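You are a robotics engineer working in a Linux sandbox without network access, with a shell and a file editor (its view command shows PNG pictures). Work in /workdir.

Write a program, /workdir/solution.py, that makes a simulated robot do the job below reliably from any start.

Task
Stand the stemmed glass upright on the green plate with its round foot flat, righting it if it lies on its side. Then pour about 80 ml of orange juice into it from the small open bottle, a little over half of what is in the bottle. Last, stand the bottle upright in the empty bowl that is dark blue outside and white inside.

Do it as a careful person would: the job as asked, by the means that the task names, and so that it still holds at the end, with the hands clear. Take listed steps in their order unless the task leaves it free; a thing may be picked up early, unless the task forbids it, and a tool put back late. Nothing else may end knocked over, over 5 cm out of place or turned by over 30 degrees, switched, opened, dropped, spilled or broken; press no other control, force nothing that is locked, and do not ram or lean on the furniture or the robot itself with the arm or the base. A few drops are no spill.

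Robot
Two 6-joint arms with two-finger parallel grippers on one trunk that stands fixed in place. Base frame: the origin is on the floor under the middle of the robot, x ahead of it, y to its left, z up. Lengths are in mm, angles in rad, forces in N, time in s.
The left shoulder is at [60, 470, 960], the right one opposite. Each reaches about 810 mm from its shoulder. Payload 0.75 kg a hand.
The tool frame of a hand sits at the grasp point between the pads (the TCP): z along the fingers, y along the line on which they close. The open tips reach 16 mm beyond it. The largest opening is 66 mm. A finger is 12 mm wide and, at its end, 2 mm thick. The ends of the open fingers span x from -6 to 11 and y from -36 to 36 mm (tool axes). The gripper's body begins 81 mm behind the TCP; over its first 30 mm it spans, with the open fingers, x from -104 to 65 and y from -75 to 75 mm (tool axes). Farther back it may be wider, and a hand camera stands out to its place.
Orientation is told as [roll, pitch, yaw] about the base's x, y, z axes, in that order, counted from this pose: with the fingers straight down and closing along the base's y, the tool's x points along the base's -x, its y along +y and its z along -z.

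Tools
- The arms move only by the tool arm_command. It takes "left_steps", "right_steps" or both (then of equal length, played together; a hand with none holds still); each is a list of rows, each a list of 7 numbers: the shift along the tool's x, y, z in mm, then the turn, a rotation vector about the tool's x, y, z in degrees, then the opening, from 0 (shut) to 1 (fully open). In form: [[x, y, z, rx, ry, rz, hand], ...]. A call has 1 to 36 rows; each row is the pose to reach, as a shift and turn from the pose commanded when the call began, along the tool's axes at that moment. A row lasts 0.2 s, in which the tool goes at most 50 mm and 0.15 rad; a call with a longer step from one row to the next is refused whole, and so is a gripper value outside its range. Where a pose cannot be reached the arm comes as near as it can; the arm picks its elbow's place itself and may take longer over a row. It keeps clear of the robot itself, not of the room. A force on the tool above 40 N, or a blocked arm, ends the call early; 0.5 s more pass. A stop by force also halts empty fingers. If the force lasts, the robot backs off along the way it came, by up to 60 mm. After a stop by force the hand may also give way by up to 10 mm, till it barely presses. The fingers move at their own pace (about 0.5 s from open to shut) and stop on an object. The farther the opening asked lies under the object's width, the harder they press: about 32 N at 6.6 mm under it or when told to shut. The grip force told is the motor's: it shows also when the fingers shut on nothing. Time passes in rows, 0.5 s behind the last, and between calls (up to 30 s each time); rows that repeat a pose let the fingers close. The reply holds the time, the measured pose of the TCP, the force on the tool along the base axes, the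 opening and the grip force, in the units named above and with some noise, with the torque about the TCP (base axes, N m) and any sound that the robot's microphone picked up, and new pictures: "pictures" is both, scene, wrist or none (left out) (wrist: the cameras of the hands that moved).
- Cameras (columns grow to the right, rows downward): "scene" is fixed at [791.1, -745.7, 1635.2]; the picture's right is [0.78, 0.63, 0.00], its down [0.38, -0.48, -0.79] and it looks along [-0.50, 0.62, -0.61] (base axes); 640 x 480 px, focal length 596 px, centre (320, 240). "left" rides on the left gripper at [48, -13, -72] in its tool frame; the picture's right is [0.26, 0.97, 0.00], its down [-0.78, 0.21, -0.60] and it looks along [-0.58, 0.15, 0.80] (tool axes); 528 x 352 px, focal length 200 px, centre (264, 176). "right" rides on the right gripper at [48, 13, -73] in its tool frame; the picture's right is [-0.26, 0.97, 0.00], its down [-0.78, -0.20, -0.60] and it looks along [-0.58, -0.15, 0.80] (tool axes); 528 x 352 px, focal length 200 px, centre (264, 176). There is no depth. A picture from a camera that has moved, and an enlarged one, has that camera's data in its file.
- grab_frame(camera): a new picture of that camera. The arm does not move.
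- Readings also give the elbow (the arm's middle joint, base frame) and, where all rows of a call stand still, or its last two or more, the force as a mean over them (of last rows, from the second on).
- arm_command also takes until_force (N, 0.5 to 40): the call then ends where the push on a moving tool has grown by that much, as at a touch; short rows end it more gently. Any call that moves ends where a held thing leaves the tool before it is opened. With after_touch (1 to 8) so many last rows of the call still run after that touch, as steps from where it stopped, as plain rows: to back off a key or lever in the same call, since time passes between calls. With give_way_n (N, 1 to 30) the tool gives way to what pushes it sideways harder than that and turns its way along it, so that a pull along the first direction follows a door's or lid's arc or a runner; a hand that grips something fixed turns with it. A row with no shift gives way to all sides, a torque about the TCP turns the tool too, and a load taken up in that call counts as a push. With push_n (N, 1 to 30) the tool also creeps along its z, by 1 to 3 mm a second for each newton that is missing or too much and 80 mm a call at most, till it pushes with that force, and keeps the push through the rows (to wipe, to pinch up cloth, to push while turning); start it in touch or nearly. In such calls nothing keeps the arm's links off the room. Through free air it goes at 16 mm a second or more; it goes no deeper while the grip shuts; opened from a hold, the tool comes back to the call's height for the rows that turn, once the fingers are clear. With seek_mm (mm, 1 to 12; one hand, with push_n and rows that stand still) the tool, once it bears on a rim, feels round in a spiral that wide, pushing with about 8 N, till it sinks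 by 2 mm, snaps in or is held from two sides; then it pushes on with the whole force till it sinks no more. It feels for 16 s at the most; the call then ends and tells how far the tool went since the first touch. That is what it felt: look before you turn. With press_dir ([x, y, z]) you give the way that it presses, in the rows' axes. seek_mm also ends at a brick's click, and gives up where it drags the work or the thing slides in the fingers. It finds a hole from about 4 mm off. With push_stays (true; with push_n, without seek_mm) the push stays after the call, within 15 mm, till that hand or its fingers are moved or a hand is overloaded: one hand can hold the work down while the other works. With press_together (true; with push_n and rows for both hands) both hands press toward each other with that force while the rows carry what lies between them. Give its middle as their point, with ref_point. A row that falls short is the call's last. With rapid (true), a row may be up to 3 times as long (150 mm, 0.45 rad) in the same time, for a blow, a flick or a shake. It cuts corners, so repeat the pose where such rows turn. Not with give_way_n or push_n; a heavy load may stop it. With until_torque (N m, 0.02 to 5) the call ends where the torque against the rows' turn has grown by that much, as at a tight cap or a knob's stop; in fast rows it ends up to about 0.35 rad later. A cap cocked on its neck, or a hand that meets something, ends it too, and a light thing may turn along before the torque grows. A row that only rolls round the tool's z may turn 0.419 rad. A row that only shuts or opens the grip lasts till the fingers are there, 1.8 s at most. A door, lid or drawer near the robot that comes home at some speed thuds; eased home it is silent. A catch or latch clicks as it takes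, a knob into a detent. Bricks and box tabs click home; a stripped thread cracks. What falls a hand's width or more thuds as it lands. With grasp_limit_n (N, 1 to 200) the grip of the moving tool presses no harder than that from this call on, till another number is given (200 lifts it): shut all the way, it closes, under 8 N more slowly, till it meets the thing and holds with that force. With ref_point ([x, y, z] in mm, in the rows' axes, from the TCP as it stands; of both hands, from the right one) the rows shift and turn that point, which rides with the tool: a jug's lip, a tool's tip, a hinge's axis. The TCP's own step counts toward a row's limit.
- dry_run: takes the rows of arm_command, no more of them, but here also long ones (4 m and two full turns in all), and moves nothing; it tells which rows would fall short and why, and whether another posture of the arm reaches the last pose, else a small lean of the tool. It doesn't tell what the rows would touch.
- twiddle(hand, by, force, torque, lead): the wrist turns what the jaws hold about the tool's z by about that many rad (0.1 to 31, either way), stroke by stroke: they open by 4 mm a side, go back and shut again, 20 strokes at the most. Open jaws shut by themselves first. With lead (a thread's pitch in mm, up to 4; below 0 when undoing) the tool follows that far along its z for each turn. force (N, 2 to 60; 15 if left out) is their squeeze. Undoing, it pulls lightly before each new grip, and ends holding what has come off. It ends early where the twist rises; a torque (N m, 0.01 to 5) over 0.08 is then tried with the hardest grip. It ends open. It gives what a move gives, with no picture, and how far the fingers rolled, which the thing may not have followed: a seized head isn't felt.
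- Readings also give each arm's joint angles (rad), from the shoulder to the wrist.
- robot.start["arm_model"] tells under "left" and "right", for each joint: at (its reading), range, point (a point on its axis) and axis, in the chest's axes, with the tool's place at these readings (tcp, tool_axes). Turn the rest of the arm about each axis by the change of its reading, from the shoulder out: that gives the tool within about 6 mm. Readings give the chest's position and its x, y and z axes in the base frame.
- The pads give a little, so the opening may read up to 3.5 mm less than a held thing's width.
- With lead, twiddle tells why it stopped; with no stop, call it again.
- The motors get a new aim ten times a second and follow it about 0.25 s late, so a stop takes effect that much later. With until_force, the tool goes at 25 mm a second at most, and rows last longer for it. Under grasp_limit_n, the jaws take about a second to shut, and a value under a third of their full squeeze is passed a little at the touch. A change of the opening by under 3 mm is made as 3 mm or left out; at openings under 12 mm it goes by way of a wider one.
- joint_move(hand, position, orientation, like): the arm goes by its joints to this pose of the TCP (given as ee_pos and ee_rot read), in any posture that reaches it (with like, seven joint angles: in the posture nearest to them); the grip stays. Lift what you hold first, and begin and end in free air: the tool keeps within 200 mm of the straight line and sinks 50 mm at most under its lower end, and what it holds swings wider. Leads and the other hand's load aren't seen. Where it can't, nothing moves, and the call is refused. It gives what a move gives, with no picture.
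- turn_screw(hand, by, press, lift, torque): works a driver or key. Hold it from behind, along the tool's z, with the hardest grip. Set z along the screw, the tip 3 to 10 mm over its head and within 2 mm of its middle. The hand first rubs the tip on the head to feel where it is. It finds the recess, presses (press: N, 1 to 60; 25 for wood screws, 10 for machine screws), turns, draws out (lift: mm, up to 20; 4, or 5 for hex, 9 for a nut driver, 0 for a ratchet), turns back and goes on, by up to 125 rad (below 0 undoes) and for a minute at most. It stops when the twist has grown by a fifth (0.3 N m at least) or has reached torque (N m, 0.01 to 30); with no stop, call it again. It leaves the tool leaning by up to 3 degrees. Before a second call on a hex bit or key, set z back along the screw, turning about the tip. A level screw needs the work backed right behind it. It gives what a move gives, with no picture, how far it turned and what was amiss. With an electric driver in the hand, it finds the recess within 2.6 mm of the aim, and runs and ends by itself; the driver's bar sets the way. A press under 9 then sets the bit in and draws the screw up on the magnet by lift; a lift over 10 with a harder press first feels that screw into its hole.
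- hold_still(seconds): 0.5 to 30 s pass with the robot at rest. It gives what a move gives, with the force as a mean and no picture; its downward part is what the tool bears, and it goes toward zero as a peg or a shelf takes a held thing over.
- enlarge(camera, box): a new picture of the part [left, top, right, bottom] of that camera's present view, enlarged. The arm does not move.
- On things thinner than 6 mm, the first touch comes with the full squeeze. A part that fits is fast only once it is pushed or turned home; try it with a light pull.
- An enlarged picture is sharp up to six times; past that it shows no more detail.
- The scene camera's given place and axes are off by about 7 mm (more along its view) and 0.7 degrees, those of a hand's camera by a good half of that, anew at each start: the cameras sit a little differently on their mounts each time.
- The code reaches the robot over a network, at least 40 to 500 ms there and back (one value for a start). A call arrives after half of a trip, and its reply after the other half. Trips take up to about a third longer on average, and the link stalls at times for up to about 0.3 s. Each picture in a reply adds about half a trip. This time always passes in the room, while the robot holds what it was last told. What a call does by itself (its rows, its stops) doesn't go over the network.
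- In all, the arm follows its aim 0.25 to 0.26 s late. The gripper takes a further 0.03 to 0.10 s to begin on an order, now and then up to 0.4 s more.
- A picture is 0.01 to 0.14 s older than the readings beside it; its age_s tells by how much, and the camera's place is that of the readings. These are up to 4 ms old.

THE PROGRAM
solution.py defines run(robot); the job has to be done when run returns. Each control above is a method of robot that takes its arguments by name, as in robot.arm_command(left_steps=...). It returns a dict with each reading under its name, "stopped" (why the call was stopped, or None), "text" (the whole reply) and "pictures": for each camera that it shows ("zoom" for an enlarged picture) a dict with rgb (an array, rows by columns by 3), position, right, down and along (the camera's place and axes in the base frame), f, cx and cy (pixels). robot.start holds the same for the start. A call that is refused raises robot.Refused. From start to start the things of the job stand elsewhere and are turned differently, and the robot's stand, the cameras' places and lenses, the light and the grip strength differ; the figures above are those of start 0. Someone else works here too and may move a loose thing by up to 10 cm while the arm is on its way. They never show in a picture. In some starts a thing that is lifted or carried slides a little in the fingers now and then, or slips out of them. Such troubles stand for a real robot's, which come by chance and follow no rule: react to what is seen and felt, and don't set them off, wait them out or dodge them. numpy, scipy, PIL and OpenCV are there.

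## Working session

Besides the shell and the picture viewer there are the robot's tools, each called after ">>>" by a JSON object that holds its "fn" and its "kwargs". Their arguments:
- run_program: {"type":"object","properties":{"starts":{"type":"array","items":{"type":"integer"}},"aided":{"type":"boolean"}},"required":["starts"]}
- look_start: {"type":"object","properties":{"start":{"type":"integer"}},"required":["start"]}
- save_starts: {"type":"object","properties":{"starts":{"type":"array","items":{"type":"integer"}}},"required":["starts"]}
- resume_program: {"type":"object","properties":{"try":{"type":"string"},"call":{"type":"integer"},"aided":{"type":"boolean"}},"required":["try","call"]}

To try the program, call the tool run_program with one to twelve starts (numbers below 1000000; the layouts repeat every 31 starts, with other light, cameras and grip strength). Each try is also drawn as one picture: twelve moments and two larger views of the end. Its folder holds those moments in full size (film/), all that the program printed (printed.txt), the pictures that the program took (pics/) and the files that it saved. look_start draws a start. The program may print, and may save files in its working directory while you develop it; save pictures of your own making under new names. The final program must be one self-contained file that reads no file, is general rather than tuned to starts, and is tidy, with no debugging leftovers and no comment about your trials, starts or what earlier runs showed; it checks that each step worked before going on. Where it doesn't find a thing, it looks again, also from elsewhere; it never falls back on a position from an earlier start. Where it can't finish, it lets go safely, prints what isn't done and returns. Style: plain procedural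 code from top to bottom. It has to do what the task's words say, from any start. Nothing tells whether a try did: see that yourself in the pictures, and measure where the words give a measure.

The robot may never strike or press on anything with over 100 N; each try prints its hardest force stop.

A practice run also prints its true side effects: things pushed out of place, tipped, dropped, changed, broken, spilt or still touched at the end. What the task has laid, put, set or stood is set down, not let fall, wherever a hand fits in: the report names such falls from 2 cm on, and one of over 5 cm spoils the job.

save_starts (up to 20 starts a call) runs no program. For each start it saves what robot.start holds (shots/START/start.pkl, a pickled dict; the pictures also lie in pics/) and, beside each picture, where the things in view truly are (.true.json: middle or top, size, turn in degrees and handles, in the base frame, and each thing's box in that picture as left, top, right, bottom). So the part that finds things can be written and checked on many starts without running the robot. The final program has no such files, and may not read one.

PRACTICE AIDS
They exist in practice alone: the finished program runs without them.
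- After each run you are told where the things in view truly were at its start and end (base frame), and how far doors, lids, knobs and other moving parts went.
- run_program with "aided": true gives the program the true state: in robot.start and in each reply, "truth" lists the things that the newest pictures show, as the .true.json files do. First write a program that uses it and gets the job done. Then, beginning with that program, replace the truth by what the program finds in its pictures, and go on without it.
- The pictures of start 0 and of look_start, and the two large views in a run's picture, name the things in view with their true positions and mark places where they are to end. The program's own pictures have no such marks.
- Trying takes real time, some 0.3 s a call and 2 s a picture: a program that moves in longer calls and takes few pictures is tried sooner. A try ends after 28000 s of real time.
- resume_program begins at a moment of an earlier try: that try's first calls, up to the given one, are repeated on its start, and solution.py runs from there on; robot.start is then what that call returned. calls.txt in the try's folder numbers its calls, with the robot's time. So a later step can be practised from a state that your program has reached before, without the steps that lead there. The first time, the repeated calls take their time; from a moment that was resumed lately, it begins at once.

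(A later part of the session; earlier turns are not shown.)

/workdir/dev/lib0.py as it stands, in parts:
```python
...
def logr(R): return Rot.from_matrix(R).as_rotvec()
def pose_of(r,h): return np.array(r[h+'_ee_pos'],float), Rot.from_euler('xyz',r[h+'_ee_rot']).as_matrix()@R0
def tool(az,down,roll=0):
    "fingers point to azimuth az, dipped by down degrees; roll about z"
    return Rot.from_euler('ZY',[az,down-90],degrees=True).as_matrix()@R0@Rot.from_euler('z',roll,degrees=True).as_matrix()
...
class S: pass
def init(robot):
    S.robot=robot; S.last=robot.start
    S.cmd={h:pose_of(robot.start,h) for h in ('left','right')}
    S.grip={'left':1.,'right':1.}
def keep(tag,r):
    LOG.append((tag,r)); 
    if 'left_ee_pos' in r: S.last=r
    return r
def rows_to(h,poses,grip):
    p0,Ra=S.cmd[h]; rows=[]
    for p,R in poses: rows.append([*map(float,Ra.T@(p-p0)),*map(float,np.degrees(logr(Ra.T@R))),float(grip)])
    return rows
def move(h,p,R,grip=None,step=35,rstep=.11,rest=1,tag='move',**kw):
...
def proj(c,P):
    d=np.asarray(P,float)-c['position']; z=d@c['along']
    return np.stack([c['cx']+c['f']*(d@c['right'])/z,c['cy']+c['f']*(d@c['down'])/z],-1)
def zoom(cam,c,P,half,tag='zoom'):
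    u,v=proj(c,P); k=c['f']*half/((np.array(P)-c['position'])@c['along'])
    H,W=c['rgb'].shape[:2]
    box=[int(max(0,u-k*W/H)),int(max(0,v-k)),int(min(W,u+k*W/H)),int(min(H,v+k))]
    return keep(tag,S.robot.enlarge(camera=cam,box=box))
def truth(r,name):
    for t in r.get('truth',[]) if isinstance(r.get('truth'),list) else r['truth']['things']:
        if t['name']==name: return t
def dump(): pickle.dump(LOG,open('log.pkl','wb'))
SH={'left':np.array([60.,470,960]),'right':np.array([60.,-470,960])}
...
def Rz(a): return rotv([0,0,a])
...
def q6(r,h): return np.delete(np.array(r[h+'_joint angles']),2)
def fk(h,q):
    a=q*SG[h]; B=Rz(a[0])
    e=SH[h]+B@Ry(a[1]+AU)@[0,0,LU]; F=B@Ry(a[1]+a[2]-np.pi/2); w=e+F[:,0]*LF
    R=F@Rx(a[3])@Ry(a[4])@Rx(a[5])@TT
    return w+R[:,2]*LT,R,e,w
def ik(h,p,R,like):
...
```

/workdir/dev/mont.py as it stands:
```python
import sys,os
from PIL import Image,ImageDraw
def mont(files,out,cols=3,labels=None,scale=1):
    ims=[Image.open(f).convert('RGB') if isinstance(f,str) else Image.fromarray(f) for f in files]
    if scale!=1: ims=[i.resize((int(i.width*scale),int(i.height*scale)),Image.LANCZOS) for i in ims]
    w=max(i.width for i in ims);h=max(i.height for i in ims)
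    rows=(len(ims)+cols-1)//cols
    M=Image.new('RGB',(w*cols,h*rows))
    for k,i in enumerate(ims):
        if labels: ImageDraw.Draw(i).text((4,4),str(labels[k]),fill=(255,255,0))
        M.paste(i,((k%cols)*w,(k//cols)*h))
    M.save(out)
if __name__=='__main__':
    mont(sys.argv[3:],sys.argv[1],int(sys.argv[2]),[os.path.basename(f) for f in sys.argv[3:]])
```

```bash
cd /workdir; cat >> dev/lib0.py <<'E'
def jmove(h,p,R,like=None,grip=None,qstep=.10,step=35,rest=1,tag='jmove',**kw):
    if grip is not None: S.grip[h]=grip
    qa=ik(h,*S.cmd[h],q6(S.last,h)); qb=ik(h,np.array(p,float),R,qa if like is None else np.array(like))
    n=1
    while True:
        P=[fk(h,qa+(qb-qa)*k/n)[:2] for k in range(n+1)]
        if np.abs(qb-qa).max()/n<qstep and all(np.linalg.norm(a[0]-b[0])<step and np.linalg.norm(logr(a[1].T@b[1]))<.12 for a,b in zip(P,P[1:])): break
        n+=1
    poses=P[1:]+[P[-1]]*rest
    while poses:
        part,poses=poses[:36],poses[36:]
        r=keep(tag,S.robot.arm_command(**{h+'_steps':rows_to(h,part,S.grip[h])},**kw))
        S.cmd[h]=part[-1]
        if r['stopped']:
            print('STOP',r['stopped']); S.cmd[h]=pose_of(r,h); break
    q,Q=pose_of(r,h)
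    print(tag,h,'t',r['time'],'err',(q-p).round(1),np.degrees(logr(Q@R.T)).round(1),'F',r[h+'_contact_force'],'w',r[h+'_grip_width'],r[h+'_gripper_force'],'q',q6(r,h),'want',qb.round(2))
    return r
def unit(v): v=np.array(v,float); return v/np.linalg.norm(v)
E
cat dev/lib0.py > solution.py; cat >> solution.py <<'E'
def run(robot):
    init(robot); st=keep('start',robot.start)
    try:
        c=st['pictures']['scene']
        p=np.array([430,-200,1150.])
        v=unit(p-c['position']); z=unit(np.cross(v,[0,0,1])); z*=np.sign(z[1])
        y=v; R=np.c_[np.cross(y,z),y,z]
        if R[2,0]>0: R=R@np.diag([-1,-1,1])
        r=jmove('right',p,R); zoom('scene',c,p-R[:,2]*90,135)
        R2=R@Rz(np.pi/2)
        if R2[2,0]>0: R2=R2@np.diag([-1,-1,1])
        r=jmove('right',p,R2); zoom('scene',c,p-R[:,2]*90,135)
        r=jmove('right',p,R2,grip=0.1,rest=5); zoom('scene',c,p-R[:,2]*90,135)
        r=jmove('right',p,R); zoom('scene',c,p-R[:,2]*90,135)
        r=jmove('right',[300,-470,1160],tool(0,90),grip=1)
        b=np.array(truth(st,'juice bottle')['centre'])
        az=-36; d=np.array([np.cos(np.radians(az)),np.sin(np.radians(az)),0])
        r=jmove('left',b-d*90+[0,0,120],tool(az,15))
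        r=move('left',b-d*90+[0,0,20],tool(az,15),pictures='wrist')
        r=move('left',b-d*60+[0,0,12],tool(az,10),pictures='wrist')
        zoom('left',r['pictures']['left'],b,85)
        zoom('scene',c,b,85)
    finally: dump()
E
```

```text
(no output)
```

>>> {"fn": "run_program", "kwargs": {"starts": [8], "aided": true}}

```text
start 8: the program ran to its end; ended at 36 s after 14 calls; force stops 0; side effects: none; picture: runs/005_start8/film.png
truly, at the start (base frame, mm): coupe glass middle [467.0, -332.0, 948.0], turned -160.0 degrees; side plate middle [459.0, -132.0, 910.0], turned 110.0 degrees; juice bottle middle [430.0, 276.0, 964.0], turned -36.0 degrees; cereal bowl middle [515.0, 110.0, 934.0], turned -90.0 degrees; lid middle [480.0, -480.0, 1007.0], turned -90.0 degrees; tea tin middle [480.0, -480.0, 956.0], turned -90.0 degrees; bottle cap middle [570.0, 290.0, 908.0], turned -90.0 degrees
truly, at the end (base frame, mm): coupe glass middle [467.0, -332.0, 948.0], turned -160.0 degrees; side plate middle [459.0, -132.0, 910.0], turned 110.0 degrees; juice bottle middle [430.0, 276.0, 964.0], turned -36.0 degrees; cereal bowl middle [515.0, 110.0, 934.0], turned -90.0 degrees; bottle cap middle [570.0, 290.0, 908.0], turned -90.0 degrees; lid middle [480.0, -480.0, 1007.0], turned -90.0 degrees; tea tin middle [480.0, -480.0, 956.0], turned -90.0 degrees; bread plate middle [715.0, 560.0, 910.0], turned -90.0 degrees
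truly, parts that move: spray rocker turns from 12 (shut) to 0 (open) degrees: 0 at the start, 0 to 0 on the way, 0 at the end; pause button slides from 3 (shut) to 0 (open) mm: -0 at the start, -0 to -0 on the way, -0 at the end; spray head slides from 0 (shut) to 150 (open) mm: -0 at the start, -0 to -0 on the way, -0 at the end
jmove right t 6.5 err [ 0.6 -0.5  1.7] [-0.3 -0.7 -0.4] F [0.7, 1.4, 6.4] w 65.9 0.0 q [ 0.323 -0.147  2.107 -1.192 -0.838  0.087] want [ 0.32 -0.14  2.11 -1.19 -0.85  0.1 ]
jmove right t 11.1 err [-0.9  0.3 -0.7] [-0.8 -0.3  0.1] F [-6.6, -0.5, 0.0] w 65.9 0.0 q [ 0.323 -0.145  2.107 -1.208 -0.841  1.67 ] want [ 0.32 -0.14  2.11 -1.19 -0.85  1.67]
jmove right t 13.9 err [-0.5  0.2 -0.4] [-0.5 -0.1  0. ] F [-2.6, -0.8, 0.1] w 5.7 0.2 q [ 0.323 -0.145  2.107 -1.206 -0.841  1.676] want [ 0.32 -0.14  2.11 -1.19 -0.85  1.67]
jmove right t 18.5 err [-0.4  1.  -0.2] [-0.4 -0.1  0.2] F [-2.3, -1.2, 1.7] w 5.7 0.0 q [ 0.325 -0.143  2.107 -1.203 -0.841  0.101] want [ 0.32 -0.14  2.11 -1.19 -0.85  0.1 ]
jmove right t 25.5 err [ 2.4  2.1 -5.4] [-0.5  0.9  0.2] F [0.0, 1.2, -8.7] w 65.9 0.0 q [ 0.016 -0.328  1.59  -0.009  1.895  0.009] want [ 0.   -0.34  1.58  0.    1.9   0.  ]
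jmove left t 31.7 err [ 3.1 -0.3 -2.1] [ 0.4  0.5 -0.1] F [11.1, -0.3, 4.0] w 65.9 0.1 q [ 0.19  -0.656  2.56   1.646  0.424 -1.78 ] want [ 0.19 -0.67  2.57  1.66  0.42 -1.79]
move left t 33.3 err [ 1.3 -1.9  3.8] [ 0.2 -0.8 -0.2] F [1.3, -2.8, 10.0] w 65.9 0.1 q [0.201, -0.379, 0.0, 2.787, 2.45, 0.682, -2.697]
move left t 34.6 err [-3.   0.2 -2.8] [0.6 0.1 0. ] F [-9.9, 4.8, 5.9] w 65.9 0.0 q [0.267, -0.166, 0.0, 2.761, 2.679, 0.887, -2.913]
```

```bash
cd /workdir; cat > dev/t.py <<'E'
exec(open('dev/lib0.py').read())
import sys; sys.path.insert(0,'dev')
from mont import mont
L=pickle.load(open('runs/005_start8/log.pkl','rb'))
ims=[]
for k,(tag,r) in enumerate(L):
    if 'left_ee_pos' in r: last=r
    if tag=='zoom' and len(ims)<4:
        c=r['pictures']['zoom']; im=(255*(c['rgb']/255.)**.55).astype(np.uint8).copy()
        p,R=pose_of(last,'right')
        ax=0 if len(ims) in (0,3) else 1
        for a in range(-100,101,20):
            A=proj(c,[p+R[:,ax]*a+R[:,2]*20,p+R[:,ax]*a-R[:,2]*200]).astype(int); cv2.line(im,tuple(A[0]),tuple(A[1]),(255,0,0) if a==0 else (0,200,255),1)
            cv2.putText(im,str(a),tuple(A[0]),0,.35,(255,255,0))
        for z in range(-200,21,20):
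            A=proj(c,[p-R[:,ax]*100+R[:,2]*z,p+R[:,ax]*100+R[:,2]*z]).astype(int); cv2.line(im,tuple(A[0]),tuple(A[1]),(255,0,0) if z==0 else (0,200,255),1)
            cv2.putText(im,str(z),tuple(A[0]),0,.35,(255,255,0))
        ims.append(cv2.addWeighted(im,.45,(255*(c['rgb']/255.)**.55).astype(np.uint8),.55,0))
mont(ims,'dev/v.png',2)
E
python3 dev/t.py; ls runs/005_start8/pics/*.png; P=runs/005_start8/pics;  python3 dev/mont.py dev/v2.png 2 $(ls $P/*.png | tail -4)
```

```text
runs/005_start8/pics/000_left.png
runs/005_start8/pics/000_right.png
runs/005_start8/pics/000_scene.png
runs/005_start8/pics/003_zoom.png
runs/005_start8/pics/005_zoom.png
runs/005_start8/pics/008_zoom.png
runs/005_start8/pics/010_zoom.png
runs/005_start8/pics/015_left.png
runs/005_start8/pics/016_left.png
runs/005_start8/pics/017_zoom.png
runs/005_start8/pics/018_zoom.png
```

View /workdir/dev/v.png

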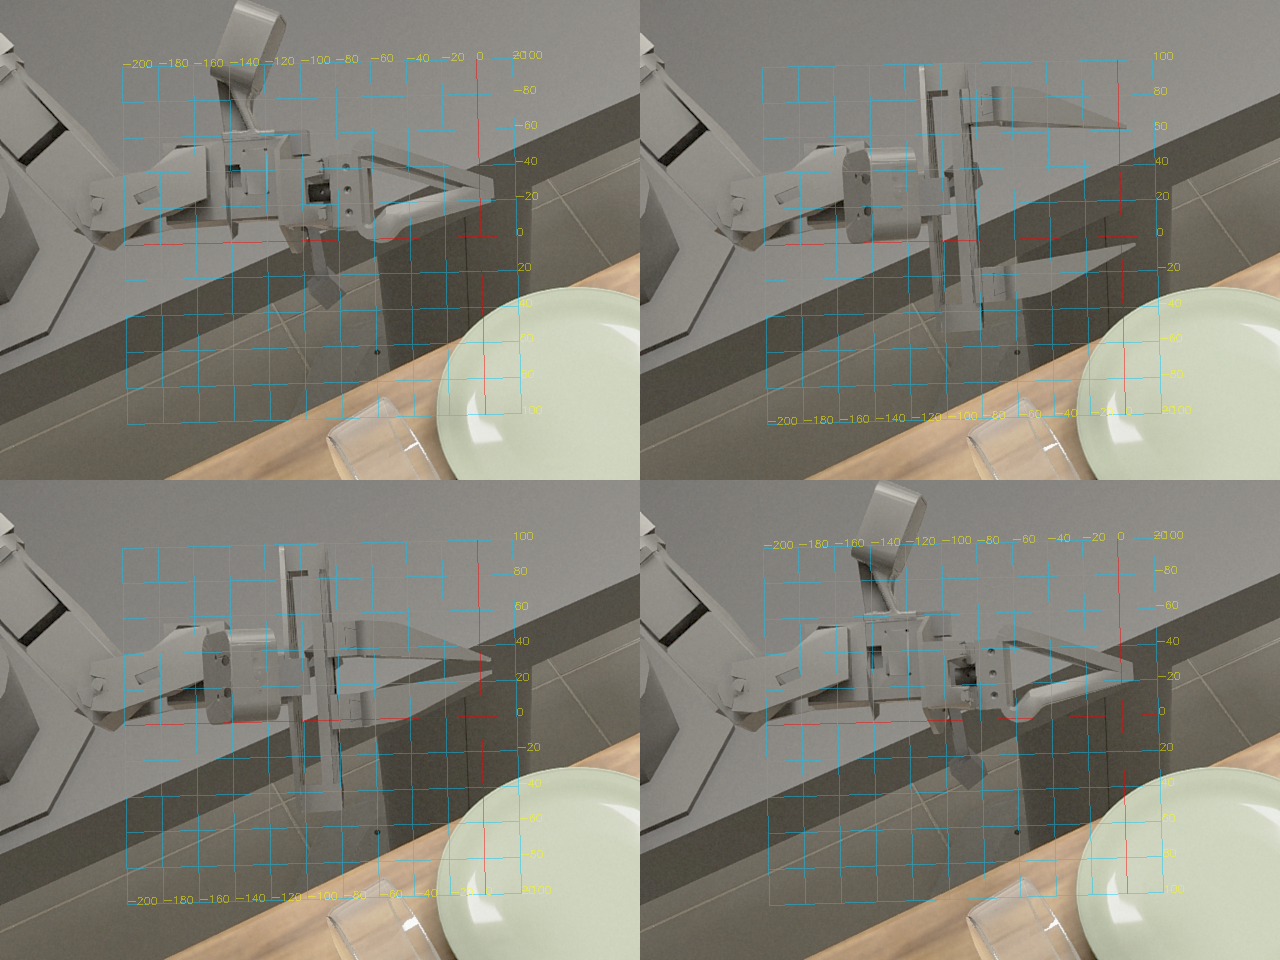

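View /workdir/dev/v2.png

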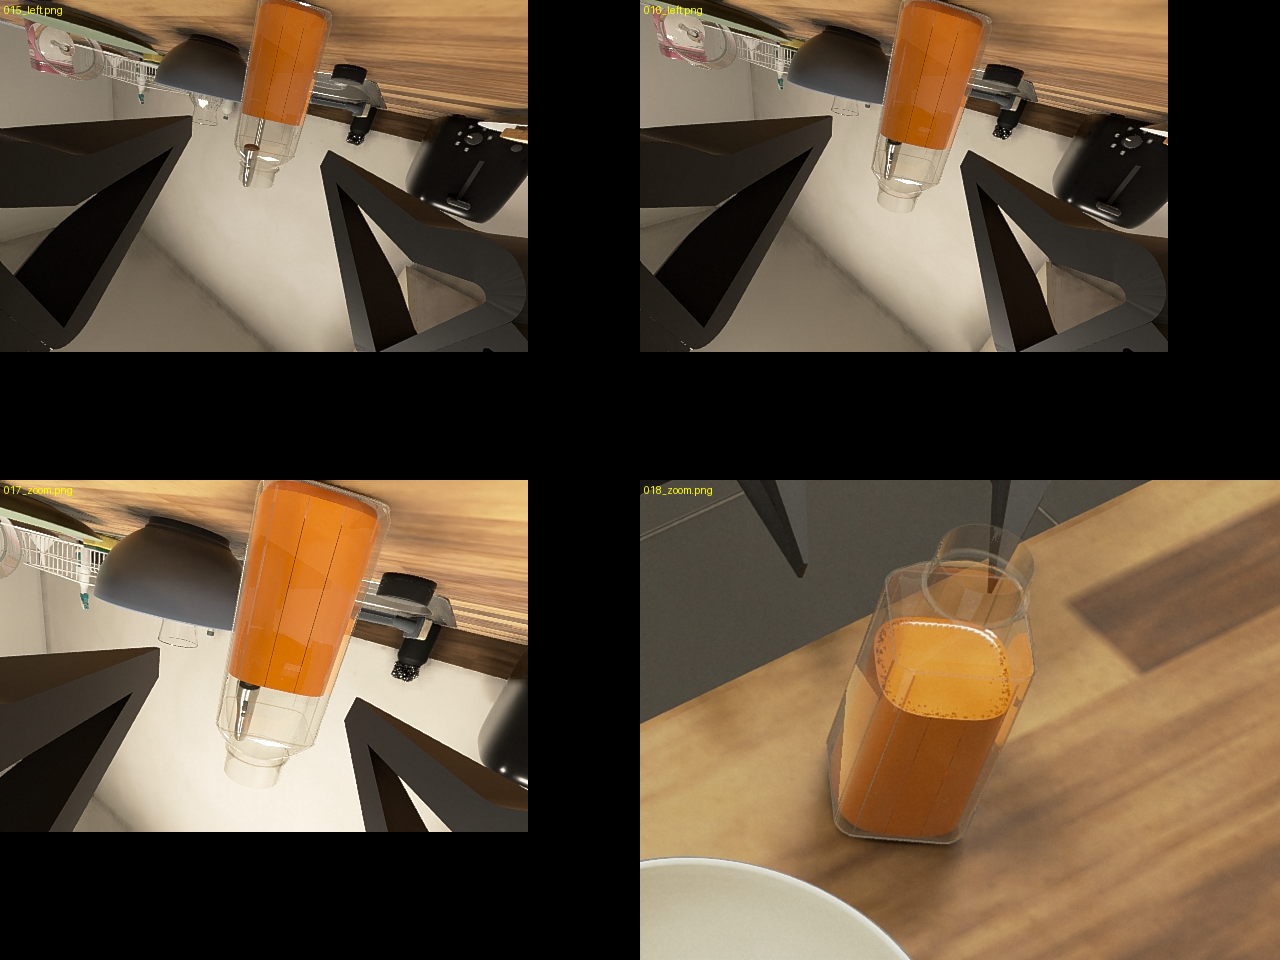

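```bash
cd /workdir; cat >> dev/lib0.py <<'E'
CAM={'left':np.array([48,-13,-72.]),'right':np.array([48,13,-72.])}
def hdir(az): return np.array([np.cos(np.radians(az)),np.sin(np.radians(az)),0])
def azim(v): return np.degrees(np.arctan2(v[1],v[0]))
E
cat dev/lib0.py > solution.py; cat >> solution.py <<'E'
def run(robot):
    init(robot); st=keep('start',robot.start)
    import builtins
    try:
        c=st['pictures']['scene']
        T={n:np.array(truth(st,n)['centre']) for n in ['coupe glass','side plate','juice bottle','cereal bowl']}
        for n,hf in zip(T,[120,115,80,95]): zoom('scene',c,T[n],hf,n)
        g=T['coupe glass']; b=T['juice bottle']; pl=T['side plate']
        az=azim(pl-SH['left']); R=tool(az,42); eye=pl-hdir(az)*330+[0,0,200]
        r=jmove('left',eye-R@CAM['left'],R,pictures='wrist',tag='obs')
        zoom('left',r['pictures']['left'],pl+[0,0,70],150,'obsz')
        R=tool(90,98)
        r=jmove('right',g+[0,-45,140],R,pictures='wrist',tag='g1')
        zoom('right',r['pictures']['right'],g,100,'g1z')
        r=move('right',g+[0,-5,0]-R[:,2]*85,R,pictures='wrist',tag='g2')
        yaw=truth(st,'juice bottle')['yaw']; az=azim(b-SH['left']); az=az+(yaw-az+45)%90-45
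        R=tool(az,60); G=np.array([b[0],b[1],980])
        r=jmove('left',G-R[:,2]*130-hdir(az)*25,R,pictures='wrist',tag='b1')
        zoom('left',r['pictures']['left'],b,85,'b1z')
    finally: dump()
E
```

```text
(no output)
```

>>> {"fn": "run_program", "kwargs": {"starts": [0,1,3,5,6,12,14,20], "aided": true}}

```text
start 0: the program ran to its end; ended at 13 s after 11 calls; force stops 0; side effects: none; picture: runs/006_start0/film.png
truly, at the start (base frame, mm): coupe glass middle [467.0, -332.0, 948.0], turned -160.0 degrees; side plate middle [456.0, -103.0, 910.0], turned 75.0 degrees; juice bottle middle [449.0, 324.0, 964.0], turned 115.0 degrees; cereal bowl middle [493.0, 145.0, 934.0], turned -136.0 degrees; lid middle [480.0, -480.0, 1007.0], turned -90.0 degrees; tea tin middle [480.0, -480.0, 956.0], turned -90.0 degrees; bottle cap middle [570.0, 290.0, 908.0], turned -90.0 degrees
truly, at the end (base frame, mm): coupe glass middle [467.0, -332.0, 948.0], turned -160.0 degrees; side plate middle [456.0, -103.0, 910.0], turned 75.0 degrees; juice bottle middle [449.0, 324.0, 964.0], turned 115.0 degrees; cereal bowl middle [493.0, 145.0, 934.0], turned -136.0 degrees; lid middle [480.0, -480.0, 1007.0], turned -90.0 degrees; tea tin middle [480.0, -480.0, 956.0], turned -90.0 degrees; bottle cap middle [570.0, 290.0, 908.0], turned -90.0 degrees; sponge middle [725.0, -357.0, 914.0]; slice of bread middle [716.0, 557.0, 926.0]; slice of bread middle [714.0, 560.0, 913.0]; bread plate middle [715.0, 560.0, 910.0], turned -90.0 degrees; cut glass carafe middle [844.0, -226.0, 994.0], turned -82.0 degrees; dish brush middle [810.0, -472.0, 917.0], turned -2.0 degrees
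obs left t 4.0 err [0.4 2.6 3.2] [ 0.2 -0.4  0.3] F [1.8, -1.7, 8.6] w 65.9 0.0 q [ 0.923 -0.183  1.861  0.038  0.628 -0.065] want [ 0.92 -0.18  1.86  0.05  0.62 -0.07]
g1 right t 7.8 err [-2.3 -0.8  0.1] [-0.2  0.4 -0.6] F [-16.7, -4.8, -7.4] w 65.9 0.0 q [ 0.288  0.236  1.176 -0.138  1.778 -1.299] want [ 0.29  0.24  1.17 -0.14  1.77 -1.31]
g2 right t 9.5 err [ 0.9 -0.9  3.9] [-0.1 -0.4 -0. ] F [2.0, 0.3, 6.7] w 65.9 0.0 q [0.4, 0.284, 0.0, 1.278, -0.133, 1.628, -1.175]
b1 left t 12.7 err [-3.7  0.  -1.4] [0.1 0.2 0.1] F [-12.2, -3.2, -9.4] w 65.9 0.2 q [-0.082 -0.176  1.751  0.492  1.395 -1.26 ] want [-0.08 -0.16  1.74  0.5   1.4  -1.26]

start 1: the program ran to its end; ended at 13 s after 11 calls; force stops 0; side effects: none; picture: runs/006_start1/film.png
truly, at the start (base frame, mm): coupe glass middle [474.0, -345.0, 957.0], turned -126.0 degrees; side plate middle [448.0, -182.0, 910.0], turned -172.0 degrees; juice bottle middle [452.0, 269.0, 964.0], turned 9.0 degrees; cereal bowl middle [456.0, 80.0, 934.0], turned 72.0 degrees; lid middle [480.0, -480.0, 1007.0], turned -90.0 degrees; tea tin middle [480.0, -480.0, 956.0], turned -90.0 degrees; bottle cap middle [570.0, 290.0, 908.0], turned -90.0 degrees
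truly, at the end (base frame, mm): coupe glass middle [474.0, -345.0, 957.0], turned -126.0 degrees; side plate middle [448.0, -182.0, 910.0], turned -172.0 degrees; juice bottle middle [452.0, 269.0, 964.0], turned 9.0 degrees; cereal bowl middle [456.0, 80.0, 934.0], turned 72.0 degrees; lid middle [480.0, -480.0, 1007.0], turned -90.0 degrees; tea tin middle [480.0, -480.0, 956.0], turned -90.0 degrees; bottle cap middle [570.0, 290.0, 908.0], turned -90.0 degrees; sponge middle [725.0, -329.0, 914.0]; dish brush middle [810.0, -444.0, 917.0], turned -2.0 degrees; cut glass carafe middle [844.0, -199.0, 994.0], turned -82.0 degrees
obs left t 4.6 err [ 1.7  0.7 -1.6] [ 0.5 -0.1  0.2] F [0.0, 1.6, 4.3] w 66.0 0.0 q [ 0.997  0.031  1.632  0.033  0.651 -0.054] want [ 1.    0.03  1.64  0.04  0.64 -0.06]
g1 right t 8.4 err [-1.7 -1.5  0.2] [-0.   0.6 -0.6] F [-16.4, -5.6, -8.4] w 66.0 0.1 q [ 0.251  0.258  1.112 -0.138  1.815 -1.342] want [ 0.25  0.26  1.11 -0.14  1.8  -1.35]
g2 right t 10.0 err [ 1.  -2.7  4.2] [-0.2 -0.4  0.1] F [2.2, 0.6, 6.1] w 66.0 0.0 q [0.365, 0.29, 0.0, 1.239, -0.136, 1.656, -1.216]
b1 left t 13.2 err [ 1.4 -5.9 -6.5] [ 0.9  0.3 -0.3] F [10.2, -10.6, 3.6] w 66.0 0.0 q [ 0.857 -0.143  1.735 -0.459  1.297  1.07 ] want [ 0.85 -0.17  1.74 -0.45  1.3   1.07]

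start 3: the program ran to its end; ended at 14 s after 11 calls; force stops 0; side effects: none; picture: runs/006_start3/film.png
truly, at the start (base frame, mm): coupe glass middle [522.0, -370.0, 952.0], turned -138.0 degrees; side plate middle [551.0, -269.0, 910.0], turned -167.0 degrees; juice bottle middle [531.0, 203.0, 964.0], turned 96.0 degrees; cereal bowl middle [556.0, -11.0, 934.0], turned 72.0 degrees; lid middle [530.0, -530.0, 1007.0], turned -90.0 degrees; tea tin middle [530.0, -530.0, 956.0], turned -90.0 degrees
truly, at the end (base frame, mm): coupe glass middle [522.0, -370.0, 952.0], turned -138.0 degrees; side plate middle [551.0, -269.0, 910.0], turned -167.0 degrees; juice bottle middle [531.0, 203.0, 964.0], turned 96.0 degrees; cereal bowl middle [556.0, -11.0, 934.0], turned 72.0 degrees; lid middle [530.0, -530.0, 1007.0], turned -90.0 degrees; tea tin middle [530.0, -530.0, 956.0], turned -90.0 degrees; bottle cap middle [620.0, 240.0, 908.0], turned -90.0 degrees; sponge middle [775.0, -401.0, 914.0]; cut glass carafe middle [894.0, -270.0, 994.0], turned -82.0 degrees
truly, parts that move: spray rocker turns from 12 (shut) to 0 (open) degrees: 0 at the start, 0 to 0 on the way, 0 at the end; pause button slides from 3 (shut) to 0 (open) mm: -0 at the start, -0 to -0 on the way, -0 at the end; spray head slides from 0 (shut) to 150 (open) mm: -0 at the start, -0 to -0 on the way, -0 at the end
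obs left t 5.4 err [-0.2  2.6 -9.2] [ 1.4  0.1 -0. ] F [-14.1, 19.6, -6.7] w 65.9 0.1 q [ 0.958  0.504  0.963  0.012  0.859 -0.035] want [ 0.96  0.5   0.94  0.03  0.86 -0.03]
g1 right t 9.4 err [ 1.5 -0.3 -0.7] [ 0.1  0.3 -0.4] F [-23.4, -4.6, -13.1] w 65.9 0.1 q [ 0.175  0.45   0.833 -0.143  1.885 -1.433] want [ 0.18  0.44  0.85 -0.14  1.87 -1.44]
g2 right t 11.0 err [-0.3 -0.3 -0.2] [-0.2  0.2 -0.1] F [8.3, 1.8, 7.1] w 65.9 0.0 q [0.284, 0.447, 0.0, 1.028, -0.138, 1.71, -1.302]
b1 left t 14.1 err [  4.3  -5.3 -12.4] [ 1.2  0.7 -0.8] F [12.0, -13.3, 4.8] w 65.9 0.1 q [ 0.796  0.18   1.36  -0.421  1.3    0.932] want [ 0.79  0.15  1.37 -0.42  1.31  0.94]

start 5: the program ran to its end; ended at 15 s after 11 calls; force stops 0; side effects: none; picture: runs/006_start5/film.png
truly, at the start (base frame, mm): coupe glass middle [481.0, -444.0, 948.0], turned -44.0 degrees; side plate middle [514.0, -257.0, 910.0], turned 53.0 degrees; juice bottle middle [374.0, 174.0, 964.0], turned -93.0 degrees; cereal bowl middle [515.0, 10.0, 934.0], turned -90.0 degrees; lid middle [480.0, -580.0, 1007.0], turned -90.0 degrees; tea tin middle [480.0, -580.0, 956.0], turned -90.0 degrees; tea towel middle [483.0, 720.0, 903.0], its own corners [[369.0, 553.0, 901.0], [374.0, 555.0, 903.0], [373.0, 562.0, 904.0], [373.0, 566.0, 906.0]], 27% lying open
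truly, at the end (base frame, mm): coupe glass middle [481.0, -444.0, 948.0], turned -44.0 degrees; side plate middle [514.0, -257.0, 910.0], turned 53.0 degrees; juice bottle middle [374.0, 174.0, 964.0], turned -93.0 degrees; cereal bowl middle [515.0, 10.0, 934.0], turned -90.0 degrees; lid middle [480.0, -580.0, 1007.0], turned -90.0 degrees; tea tin middle [480.0, -580.0, 956.0], turned -90.0 degrees; sponge middle [725.0, -447.0, 914.0]; bottle cap middle [570.0, 190.0, 908.0], turned -90.0 degrees; cut glass carafe middle [844.0, -317.0, 994.0], turned -82.0 degrees; dish brush middle [810.0, -562.0, 917.0], turned -2.0 degrees
truly, parts that move: spray rocker turns from 12 (shut) to 0 (open) degrees: 0 at the start, 0 to 0 on the way, 0 at the end; spray head slides from 0 (shut) to 150 (open) mm: -0 at the start, -0 to -0 on the way, -0 at the end
obs left t 5.6 err [ 1.8  1.6 -8. ] [1.4 0.3 0.2] F [-11.3, 16.4, -4.7] w 65.9 0.0 q [ 0.983  0.382  1.154  0.019  0.791 -0.038] want [ 0.98  0.37  1.15  0.03  0.78 -0.04]
g1 right t 9.8 err [-2.5  1.  -0.9] [ 0.4  0.4 -0.3] F [-15.8, -0.5, -6.2] w 65.9 0.1 q [ 0.021  0.22   1.199 -0.134  1.731 -1.567] want [ 0.02  0.22  1.19 -0.14  1.73 -1.57]
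g2 right t 11.5 err [-0.5  0.2  3.6] [ 0.3 -0.3  0.1] F [1.4, -0.2, 6.6] w 65.9 0.0 q [0.141, 0.222, 0.0, 1.37, -0.134, 1.566, -1.428]
b1 left t 15.0 err [ 1.3 -3.7 -7.9] [ 1.4  0.2 -0.2] F [6.8, -12.6, 3.7] w 65.9 0.1 q [ 1.162 -0.131  1.726 -0.482  1.346  1.161] want [ 1.16 -0.16  1.73 -0.48  1.35  1.16]

start 6: the program ran to its end; ended at 15 s after 11 calls; force stops 0; side effects: none; picture: runs/006_start6/film.png
truly, at the start (base frame, mm): coupe glass middle [480.0, -309.0, 952.0], turned -90.0 degrees; side plate middle [471.0, -198.0, 910.0], turned -104.0 degrees; juice bottle middle [437.0, 321.0, 964.0], turned 63.0 degrees; cereal bowl middle [517.0, 74.0, 934.0], turned 97.0 degrees; lid middle [480.0, -480.0, 1007.0], turned -90.0 degrees; tea tin middle [480.0, -480.0, 956.0], turned -90.0 degrees; bottle cap middle [570.0, 290.0, 908.0], turned -90.0 degrees
truly, at the end (base frame, mm): coupe glass middle [480.0, -309.0, 952.0], turned -90.0 degrees; side plate middle [471.0, -198.0, 910.0], turned -104.0 degrees; juice bottle middle [437.0, 321.0, 964.0], turned 63.0 degrees; cereal bowl middle [517.0, 74.0, 934.0], turned 97.0 degrees; lid middle [480.0, -480.0, 1007.0], turned -90.0 degrees; tea tin middle [480.0, -480.0, 956.0], turned -90.0 degrees; bottle cap middle [570.0, 290.0, 908.0], turned -90.0 degrees; sponge middle [725.0, -410.0, 914.0]; cut glass carafe middle [844.0, -279.0, 994.0], turned -82.0 degrees; dish brush middle [810.0, -525.0, 917.0], turned -2.0 degrees; slice of bread middle [716.0, 557.0, 926.0]; slice of bread middle [714.0, 560.0, 913.0]; bread plate middle [715.0, 560.0, 910.0], turned -90.0 degrees
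truly, parts that move: spray rocker turns from 12 (shut) to 0 (open) degrees: 0 at the start, 0 to 0 on the way, 0 at the end
obs left t 5.4 err [-4.5  2.2 -6.6] [1.2 0.2 0.1] F [-6.4, 12.8, -4.6] w 66.0 0.1 q [ 0.997  0.106  1.548  0.016  0.67  -0.033] want [ 0.99  0.11  1.53  0.04  0.67 -0.05]
g1 right t 9.4 err [-2.  -2.1  1.1] [-0.   0.3 -0.6] F [-16.7, -5.9, -8.1] w 66.0 0.1 q [ 0.326  0.314  1.04  -0.134  1.836 -1.267] want [ 0.33  0.32  1.04 -0.14  1.83 -1.27]
g2 right t 11.3 err [ 1.3 -0.5  4.6] [-0.  -0.2 -0.1] F [2.3, 0.8, 6.8] w 66.0 0.1 q [0.435, 0.372, 0.0, 1.131, -0.129, 1.695, -1.148]
b1 left t 14.7 err [ 2.8 -4.  -2.2] [ 0.2  0.4 -0.2] F [11.9, -5.3, 5.5] w 66.0 0.1 q [ 0.307 -0.452  1.995  0.093  1.093 -0.19 ] want [ 0.29 -0.47  2.    0.1   1.09 -0.2 ]

start 12: the program ran to its end; ended at 16 s after 11 calls; force stops 0; side effects: none; picture: runs/006_start12/film.png
truly, at the start (base frame, mm): coupe glass middle [534.0, -363.0, 952.0], turned -60.0 degrees; side plate middle [505.0, -264.0, 910.0], turned -8.0 degrees; juice bottle middle [511.0, 200.0, 964.0], turned -79.0 degrees; cereal bowl middle [565.0, 60.0, 934.0], turned -90.0 degrees; lid middle [530.0, -530.0, 1007.0], turned -90.0 degrees; tea tin middle [530.0, -530.0, 956.0], turned -90.0 degrees
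truly, at the end (base frame, mm): coupe glass middle [534.0, -363.0, 952.0], turned -60.0 degrees; side plate middle [505.0, -264.0, 910.0], turned -8.0 degrees; juice bottle middle [511.0, 200.0, 964.0], turned -79.0 degrees; cereal bowl middle [565.0, 60.0, 934.0], turned -90.0 degrees; lid middle [530.0, -530.0, 1007.0], turned -90.0 degrees; tea tin middle [530.0, -530.0, 956.0], turned -90.0 degrees; bottle cap middle [620.0, 240.0, 908.0], turned -90.0 degrees; sponge middle [775.0, -364.0, 914.0]; cut glass carafe middle [894.0, -234.0, 994.0], turned -82.0 degrees; dish brush middle [860.0, -479.0, 917.0], turned -2.0 degrees
obs left t 6.1 err [-1.8  2.2 -6.2] [1.5 0.3 0.1] F [-10.5, 19.2, -6.5] w 65.9 0.0 q [ 1.002  0.379  1.152  0.014  0.798 -0.031] want [ 1.    0.38  1.14  0.03  0.78 -0.04]
g1 right t 10.5 err [-2.6 -0.8 -1. ] [ 0.   0.5 -0.5] F [-25.5, -4.9, -13.8] w 65.9 0.1 q [ 0.187  0.504  0.745 -0.147  1.925 -1.426] want [ 0.19  0.51  0.73 -0.15  1.92 -1.43]
g2 right t 12.4 err [ 1.1 -2.3  3.8] [-0.1 -0.3 -0.2] F [7.4, 2.1, 8.7] w 65.9 0.0 q [0.286, 0.506, 0.0, 0.916, -0.141, 1.752, -1.306]
b1 left t 15.8 err [  2.7  -6.7 -14.1] [ 1.3  0.7 -0.4] F [13.9, -16.0, 6.0] w 65.9 0.0 q [ 0.866  0.192  1.349 -0.464  1.37   1.082] want [ 0.86  0.16  1.35 -0.46  1.37  1.08]

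start 14: the program ran to its end; ended at 18 s after 11 calls; force stops 0; side effects: none; picture: runs/006_start14/film.png
truly, at the start (base frame, mm): coupe glass middle [501.0, -350.0, 958.0], turned -23.0 degrees; side plate middle [510.0, -191.0, 910.0], turned -111.0 degrees; juice bottle middle [506.0, 319.0, 964.0], turned -28.0 degrees; cereal bowl middle [442.0, 140.0, 934.0], turned -32.0 degrees; lid middle [480.0, -480.0, 1007.0], turned -90.0 degrees; tea tin middle [480.0, -480.0, 956.0], turned -90.0 degrees; bottle cap middle [570.0, 290.0, 908.0], turned -90.0 degrees
truly, at the end (base frame, mm): coupe glass middle [501.0, -350.0, 958.0], turned -23.0 degrees; side plate middle [510.0, -191.0, 910.0], turned -111.0 degrees; juice bottle middle [506.0, 319.0, 964.0], turned -28.0 degrees; cereal bowl middle [442.0, 140.0, 934.0], turned -32.0 degrees; lid middle [480.0, -480.0, 1007.0], turned -90.0 degrees; tea tin middle [480.0, -480.0, 956.0], turned -90.0 degrees; bottle cap middle [570.0, 290.0, 908.0], turned -90.0 degrees; sponge middle [725.0, -392.0, 914.0]; cut glass carafe middle [844.0, -262.0, 994.0], turned -82.0 degrees; slice of bread middle [716.0, 557.0, 926.0]; slice of bread middle [714.0, 560.0, 913.0]; bread plate middle [715.0, 560.0, 910.0], turned -90.0 degrees; dish brush middle [810.0, -507.0, 917.0], turned -2.0 degrees
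truly, parts that move: spray rocker turns from 12 (shut) to 0 (open) degrees: 0 at the start, 0 to 0 on the way, 0 at the end; spray head slides from 0 (shut) to 150 (open) mm: -0 at the start, -0 to -0 on the way, -0 at the end
obs left t 6.4 err [ 1.9  2.6 -0.1] [1.2 0.2 0.4] F [-9.4, 13.1, -5.2] w 65.9 0.1 q [ 0.939  0.168  1.443  0.021  0.712 -0.042] want [ 0.94  0.16  1.46  0.04  0.68 -0.05]
g1 right t 11.0 err [-1.2  0.2  0.5] [-0.2  0.2 -0.4] F [-18.8, -4.8, -9.7] w 65.9 0.0 q [ 0.232  0.367  0.942 -0.145  1.868 -1.374] want [ 0.23  0.37  0.95 -0.14  1.86 -1.38]
g2 right t 13.3 err [-0.9 -1.7  3.8] [-0.2 -0.3 -0.2] F [3.0, 0.7, 7.0] w 65.9 0.1 q [0.337, 0.38, 0.0, 1.1, -0.138, 1.705, -1.248]
b1 left t 16.9 err [ 4.2 -2.1 -6.8] [ 0.3  0.8 -0.1] F [13.2, -5.0, 2.6] w 65.9 0.1 q [ 0.222 -0.22   1.808  0.15   1.065 -0.311] want [ 0.22 -0.24  1.82  0.15  1.07 -0.31]

start 20: the program ran to its end; ended at 15 s after 11 calls; force stops 0; side effects: none; picture: runs/006_start20/film.png
truly, at the start (base frame, mm): coupe glass middle [421.0, -356.0, 951.0], turned -143.0 degrees; side plate middle [453.0, -261.0, 910.0], turned -72.0 degrees; juice bottle middle [348.0, 168.0, 964.0], turned -5.0 degrees; cereal bowl middle [508.0, 119.0, 934.0], turned -91.0 degrees; lid middle [430.0, -530.0, 1007.0], turned -90.0 degrees; tea tin middle [430.0, -530.0, 956.0], turned -90.0 degrees; bottle cap middle [520.0, 240.0, 908.0], turned -90.0 degrees; tea towel middle [433.0, 770.0, 903.0], its own corners [[319.0, 603.0, 901.0], [324.0, 605.0, 903.0], [323.0, 612.0, 904.0], [323.0, 616.0, 906.0]], 27% lying open; slice of bread middle [666.0, 507.0, 926.0]; slice of bread middle [664.0, 510.0, 913.0]; bread plate middle [665.0, 510.0, 910.0], turned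 -90.0 degrees
truly, at the end (base frame, mm): coupe glass middle [421.0, -356.0, 951.0], turned -143.0 degrees; side plate middle [453.0, -261.0, 910.0], turned -72.0 degrees; juice bottle middle [348.0, 168.0, 964.0], turned -5.0 degrees; cereal bowl middle [508.0, 119.0, 934.0], turned -91.0 degrees; lid middle [430.0, -530.0, 1007.0], turned -90.0 degrees; tea tin middle [430.0, -530.0, 956.0], turned -90.0 degrees; bottle cap middle [520.0, 240.0, 908.0], turned -90.0 degrees; sponge middle [675.0, -517.0, 914.0]; cut glass carafe middle [794.0, -387.0, 994.0], turned -82.0 degrees
truly, parts that move: spray rocker turns from 12 (shut) to 0 (open) degrees: 0 at the start, 0 to 0 on the way, 0 at the end; pause button slides from 3 (shut) to 0 (open) mm: -0 at the start, -0 to -0 on the way, -0 at the end; spray head slides from 0 (shut) to 150 (open) mm: -0 at the start, -0 to -0 on the way, -0 at the end
obs left t 5.5 err [ 2.6  2.2 -5.6] [1.3 0.1 0.1] F [-8.1, 16.7, -5.7] w 65.9 0.1 q [ 1.044  0.279  1.302  0.023  0.745 -0.044] want [ 1.05  0.27  1.31  0.03  0.73 -0.04]
g1 right t 9.4 err [-2.6 -0.5  0.7] [ 0.1  0.1 -0.6] F [-14.3, -5.0, -8.6] w 65.9 0.0 q [ 0.262  0.047  1.414 -0.134  1.719 -1.318] want [ 0.26  0.05  1.41 -0.14  1.71 -1.33]
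g2 right t 11.1 err [ 1.4 -2.6  4.7] [ 0.1 -0.6 -0. ] F [2.5, 0.1, 7.2] w 65.9 0.0 q [0.384, 0.099, 0.0, 1.52, -0.133, 1.564, -1.182]
b1 left t 14.5 err [ 1.1 -5.1 -7.3] [ 1.1 -0.1  0.2] F [6.0, -10.3, 3.7] w 65.9 0.0 q [ 1.244 -0.161  1.756 -0.494  1.363  1.211] want [ 1.24 -0.19  1.76 -0.49  1.36  1.2 ]
```

```bash
cd /workdir; cat > dev/t.py <<'E'
exec(open('dev/lib0.py').read())
import sys; sys.path.insert(0,'dev')
from mont import mont
ims=[]
for s in (0,3,12):
    L=pickle.load(open(f'runs/006_start{s}/log.pkl','rb')); D=dict(L); st=D['start']
    T={n:np.array(truth(st,n)['centre']) for n in ['coupe glass','side plate','juice bottle','cereal bowl']}
    for tag,cam in (('obs','left'),('g1','right'),('b1','left')):
        c=D[tag]['pictures'][cam]; im=c['rgb'].copy()
        a=np.linspace(0,2*np.pi,60)
        for n,r,z in (('side plate',100,919),('cereal bowl',75,967),('juice bottle',24,900),('juice bottle',18,1028),('coupe glass',2,T['coupe glass'][2])):
            P=np.c_[T[n][0]+r*np.cos(a),T[n][1]+r*np.sin(a),a*0+z]
            if ((P-c['position'])@c['along']).min()>10: cv2.polylines(im,[proj(c,P).astype(np.int32)],True,(0,255,255))
        ims.append(im)
mont(ims,'dev/v.png',3)
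E
python3 dev/t.py
```

```text
(no output)
```

View /workdir/dev/v.png

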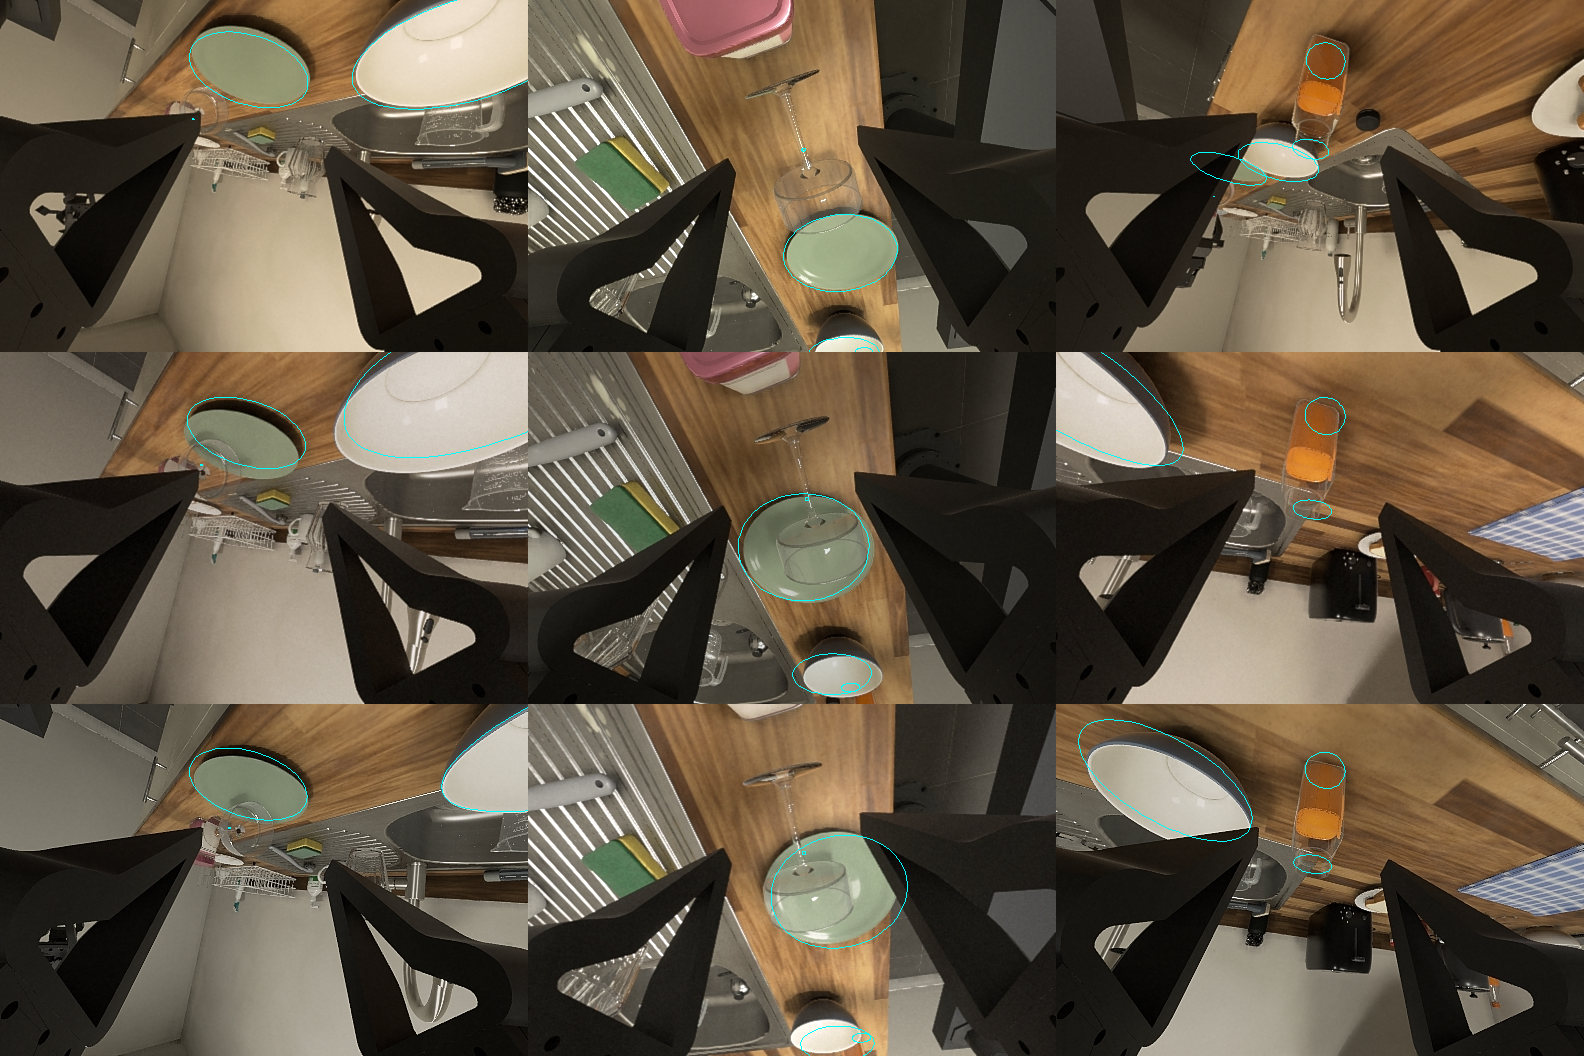

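```bash
cd /workdir; cat > dev/t.py <<'E'
exec(open('dev/lib0.py').read())
import sys; sys.path.insert(0,'dev')
from mont import mont
ims=[]
for s,tags in ((6,('coupe glass','g1z','obsz')),(20,('coupe glass','g1z','b1z'))):
    L=pickle.load(open(f'runs/006_start{s}/log.pkl','rb')); D=dict(L); st=D['start']
    for t in tags: ims.append(D[t]['pictures']['zoom']['rgb'])
mont(ims,'dev/v.png',3)
for s in (0,1,3,5,6,12,14,20):
    st=pickle.load(open(f'shots/{s}/start.pkl','rb'))
    for h in ('left','right'):
        p,R=pose_of(st,h); c=st['pictures'][h]
        print(s,h,(R.T@(c['position']-p)).round(1),(R.T@c['along']).round(3),(R.T@c['right']).round(3),c['f'],c['cx'],c['cy'])
E
python3 dev/t.py
```

```text
0 left [ 48.4 -12.4 -72.6] [-0.577  0.153  0.802] [ 0.256  0.967 -0.   ] 200.5 264.0 176.0
0 right [ 48.9  12.2 -72.6] [-0.577 -0.152  0.802] [-0.255  0.967 -0.001] 200.5 264.0 176.0
1 left [ 48.4 -12.9 -72.9] [-0.576  0.153  0.803] [ 0.257  0.966 -0.   ] 200.5 264.0 176.0
1 right [ 48.1  11.9 -72.1] [-0.577 -0.153  0.803] [-0.254  0.967  0.001] 200.5 264.0 176.0
3 left [ 48.2 -12.7 -72.3] [-0.578  0.153  0.802] [0.257 0.966 0.   ] 200.5 264.0 176.0
3 right [ 48.3  13.7 -72.7] [-0.578 -0.152  0.802] [-0.255  0.967 -0.   ] 200.5 264.0 176.0
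5 left [ 48.5 -12.8 -72.5] [-0.579  0.152  0.801] [0.256 0.967 0.001] 200.5 264.0 176.0
5 right [ 47.3  12.8 -72.3] [-0.577 -0.153  0.802] [-0.256  0.967 -0.   ] 200.5 264.0 176.0
6 left [ 48.2 -13.  -72.6] [-0.577  0.152  0.802] [0.255 0.967 0.   ] 200.5 264.0 176.0
6 right [ 47.9  13.2 -72.6] [-0.576 -0.152  0.803] [-0.257  0.966 -0.001] 200.5 264.0 176.0
12 left [ 48.3 -12.7 -72.7] [-0.577  0.152  0.803] [0.257 0.966 0.002] 200.5 264.0 176.0
12 right [ 47.9  13.3 -72.7] [-0.578 -0.152  0.801] [-0.255  0.967  0.   ] 200.5 264.0 176.0
14 left [ 48.1 -13.  -72.7] [-0.577  0.153  0.802] [ 0.255  0.967 -0.001] 200.5 264.0 176.0
14 right [ 49.   13.1 -72.5] [-0.578 -0.153  0.802] [-0.257  0.966 -0.002] 200.5 264.0 176.0
20 left [ 48.1 -12.7 -72.8] [-0.577  0.151  0.803] [0.256 0.967 0.002] 200.5 264.0 176.0
20 right [ 48.9  12.4 -72.7] [-0.576 -0.154  0.802] [-0.258  0.966  0.001] 200.5 264.0 176.0
```

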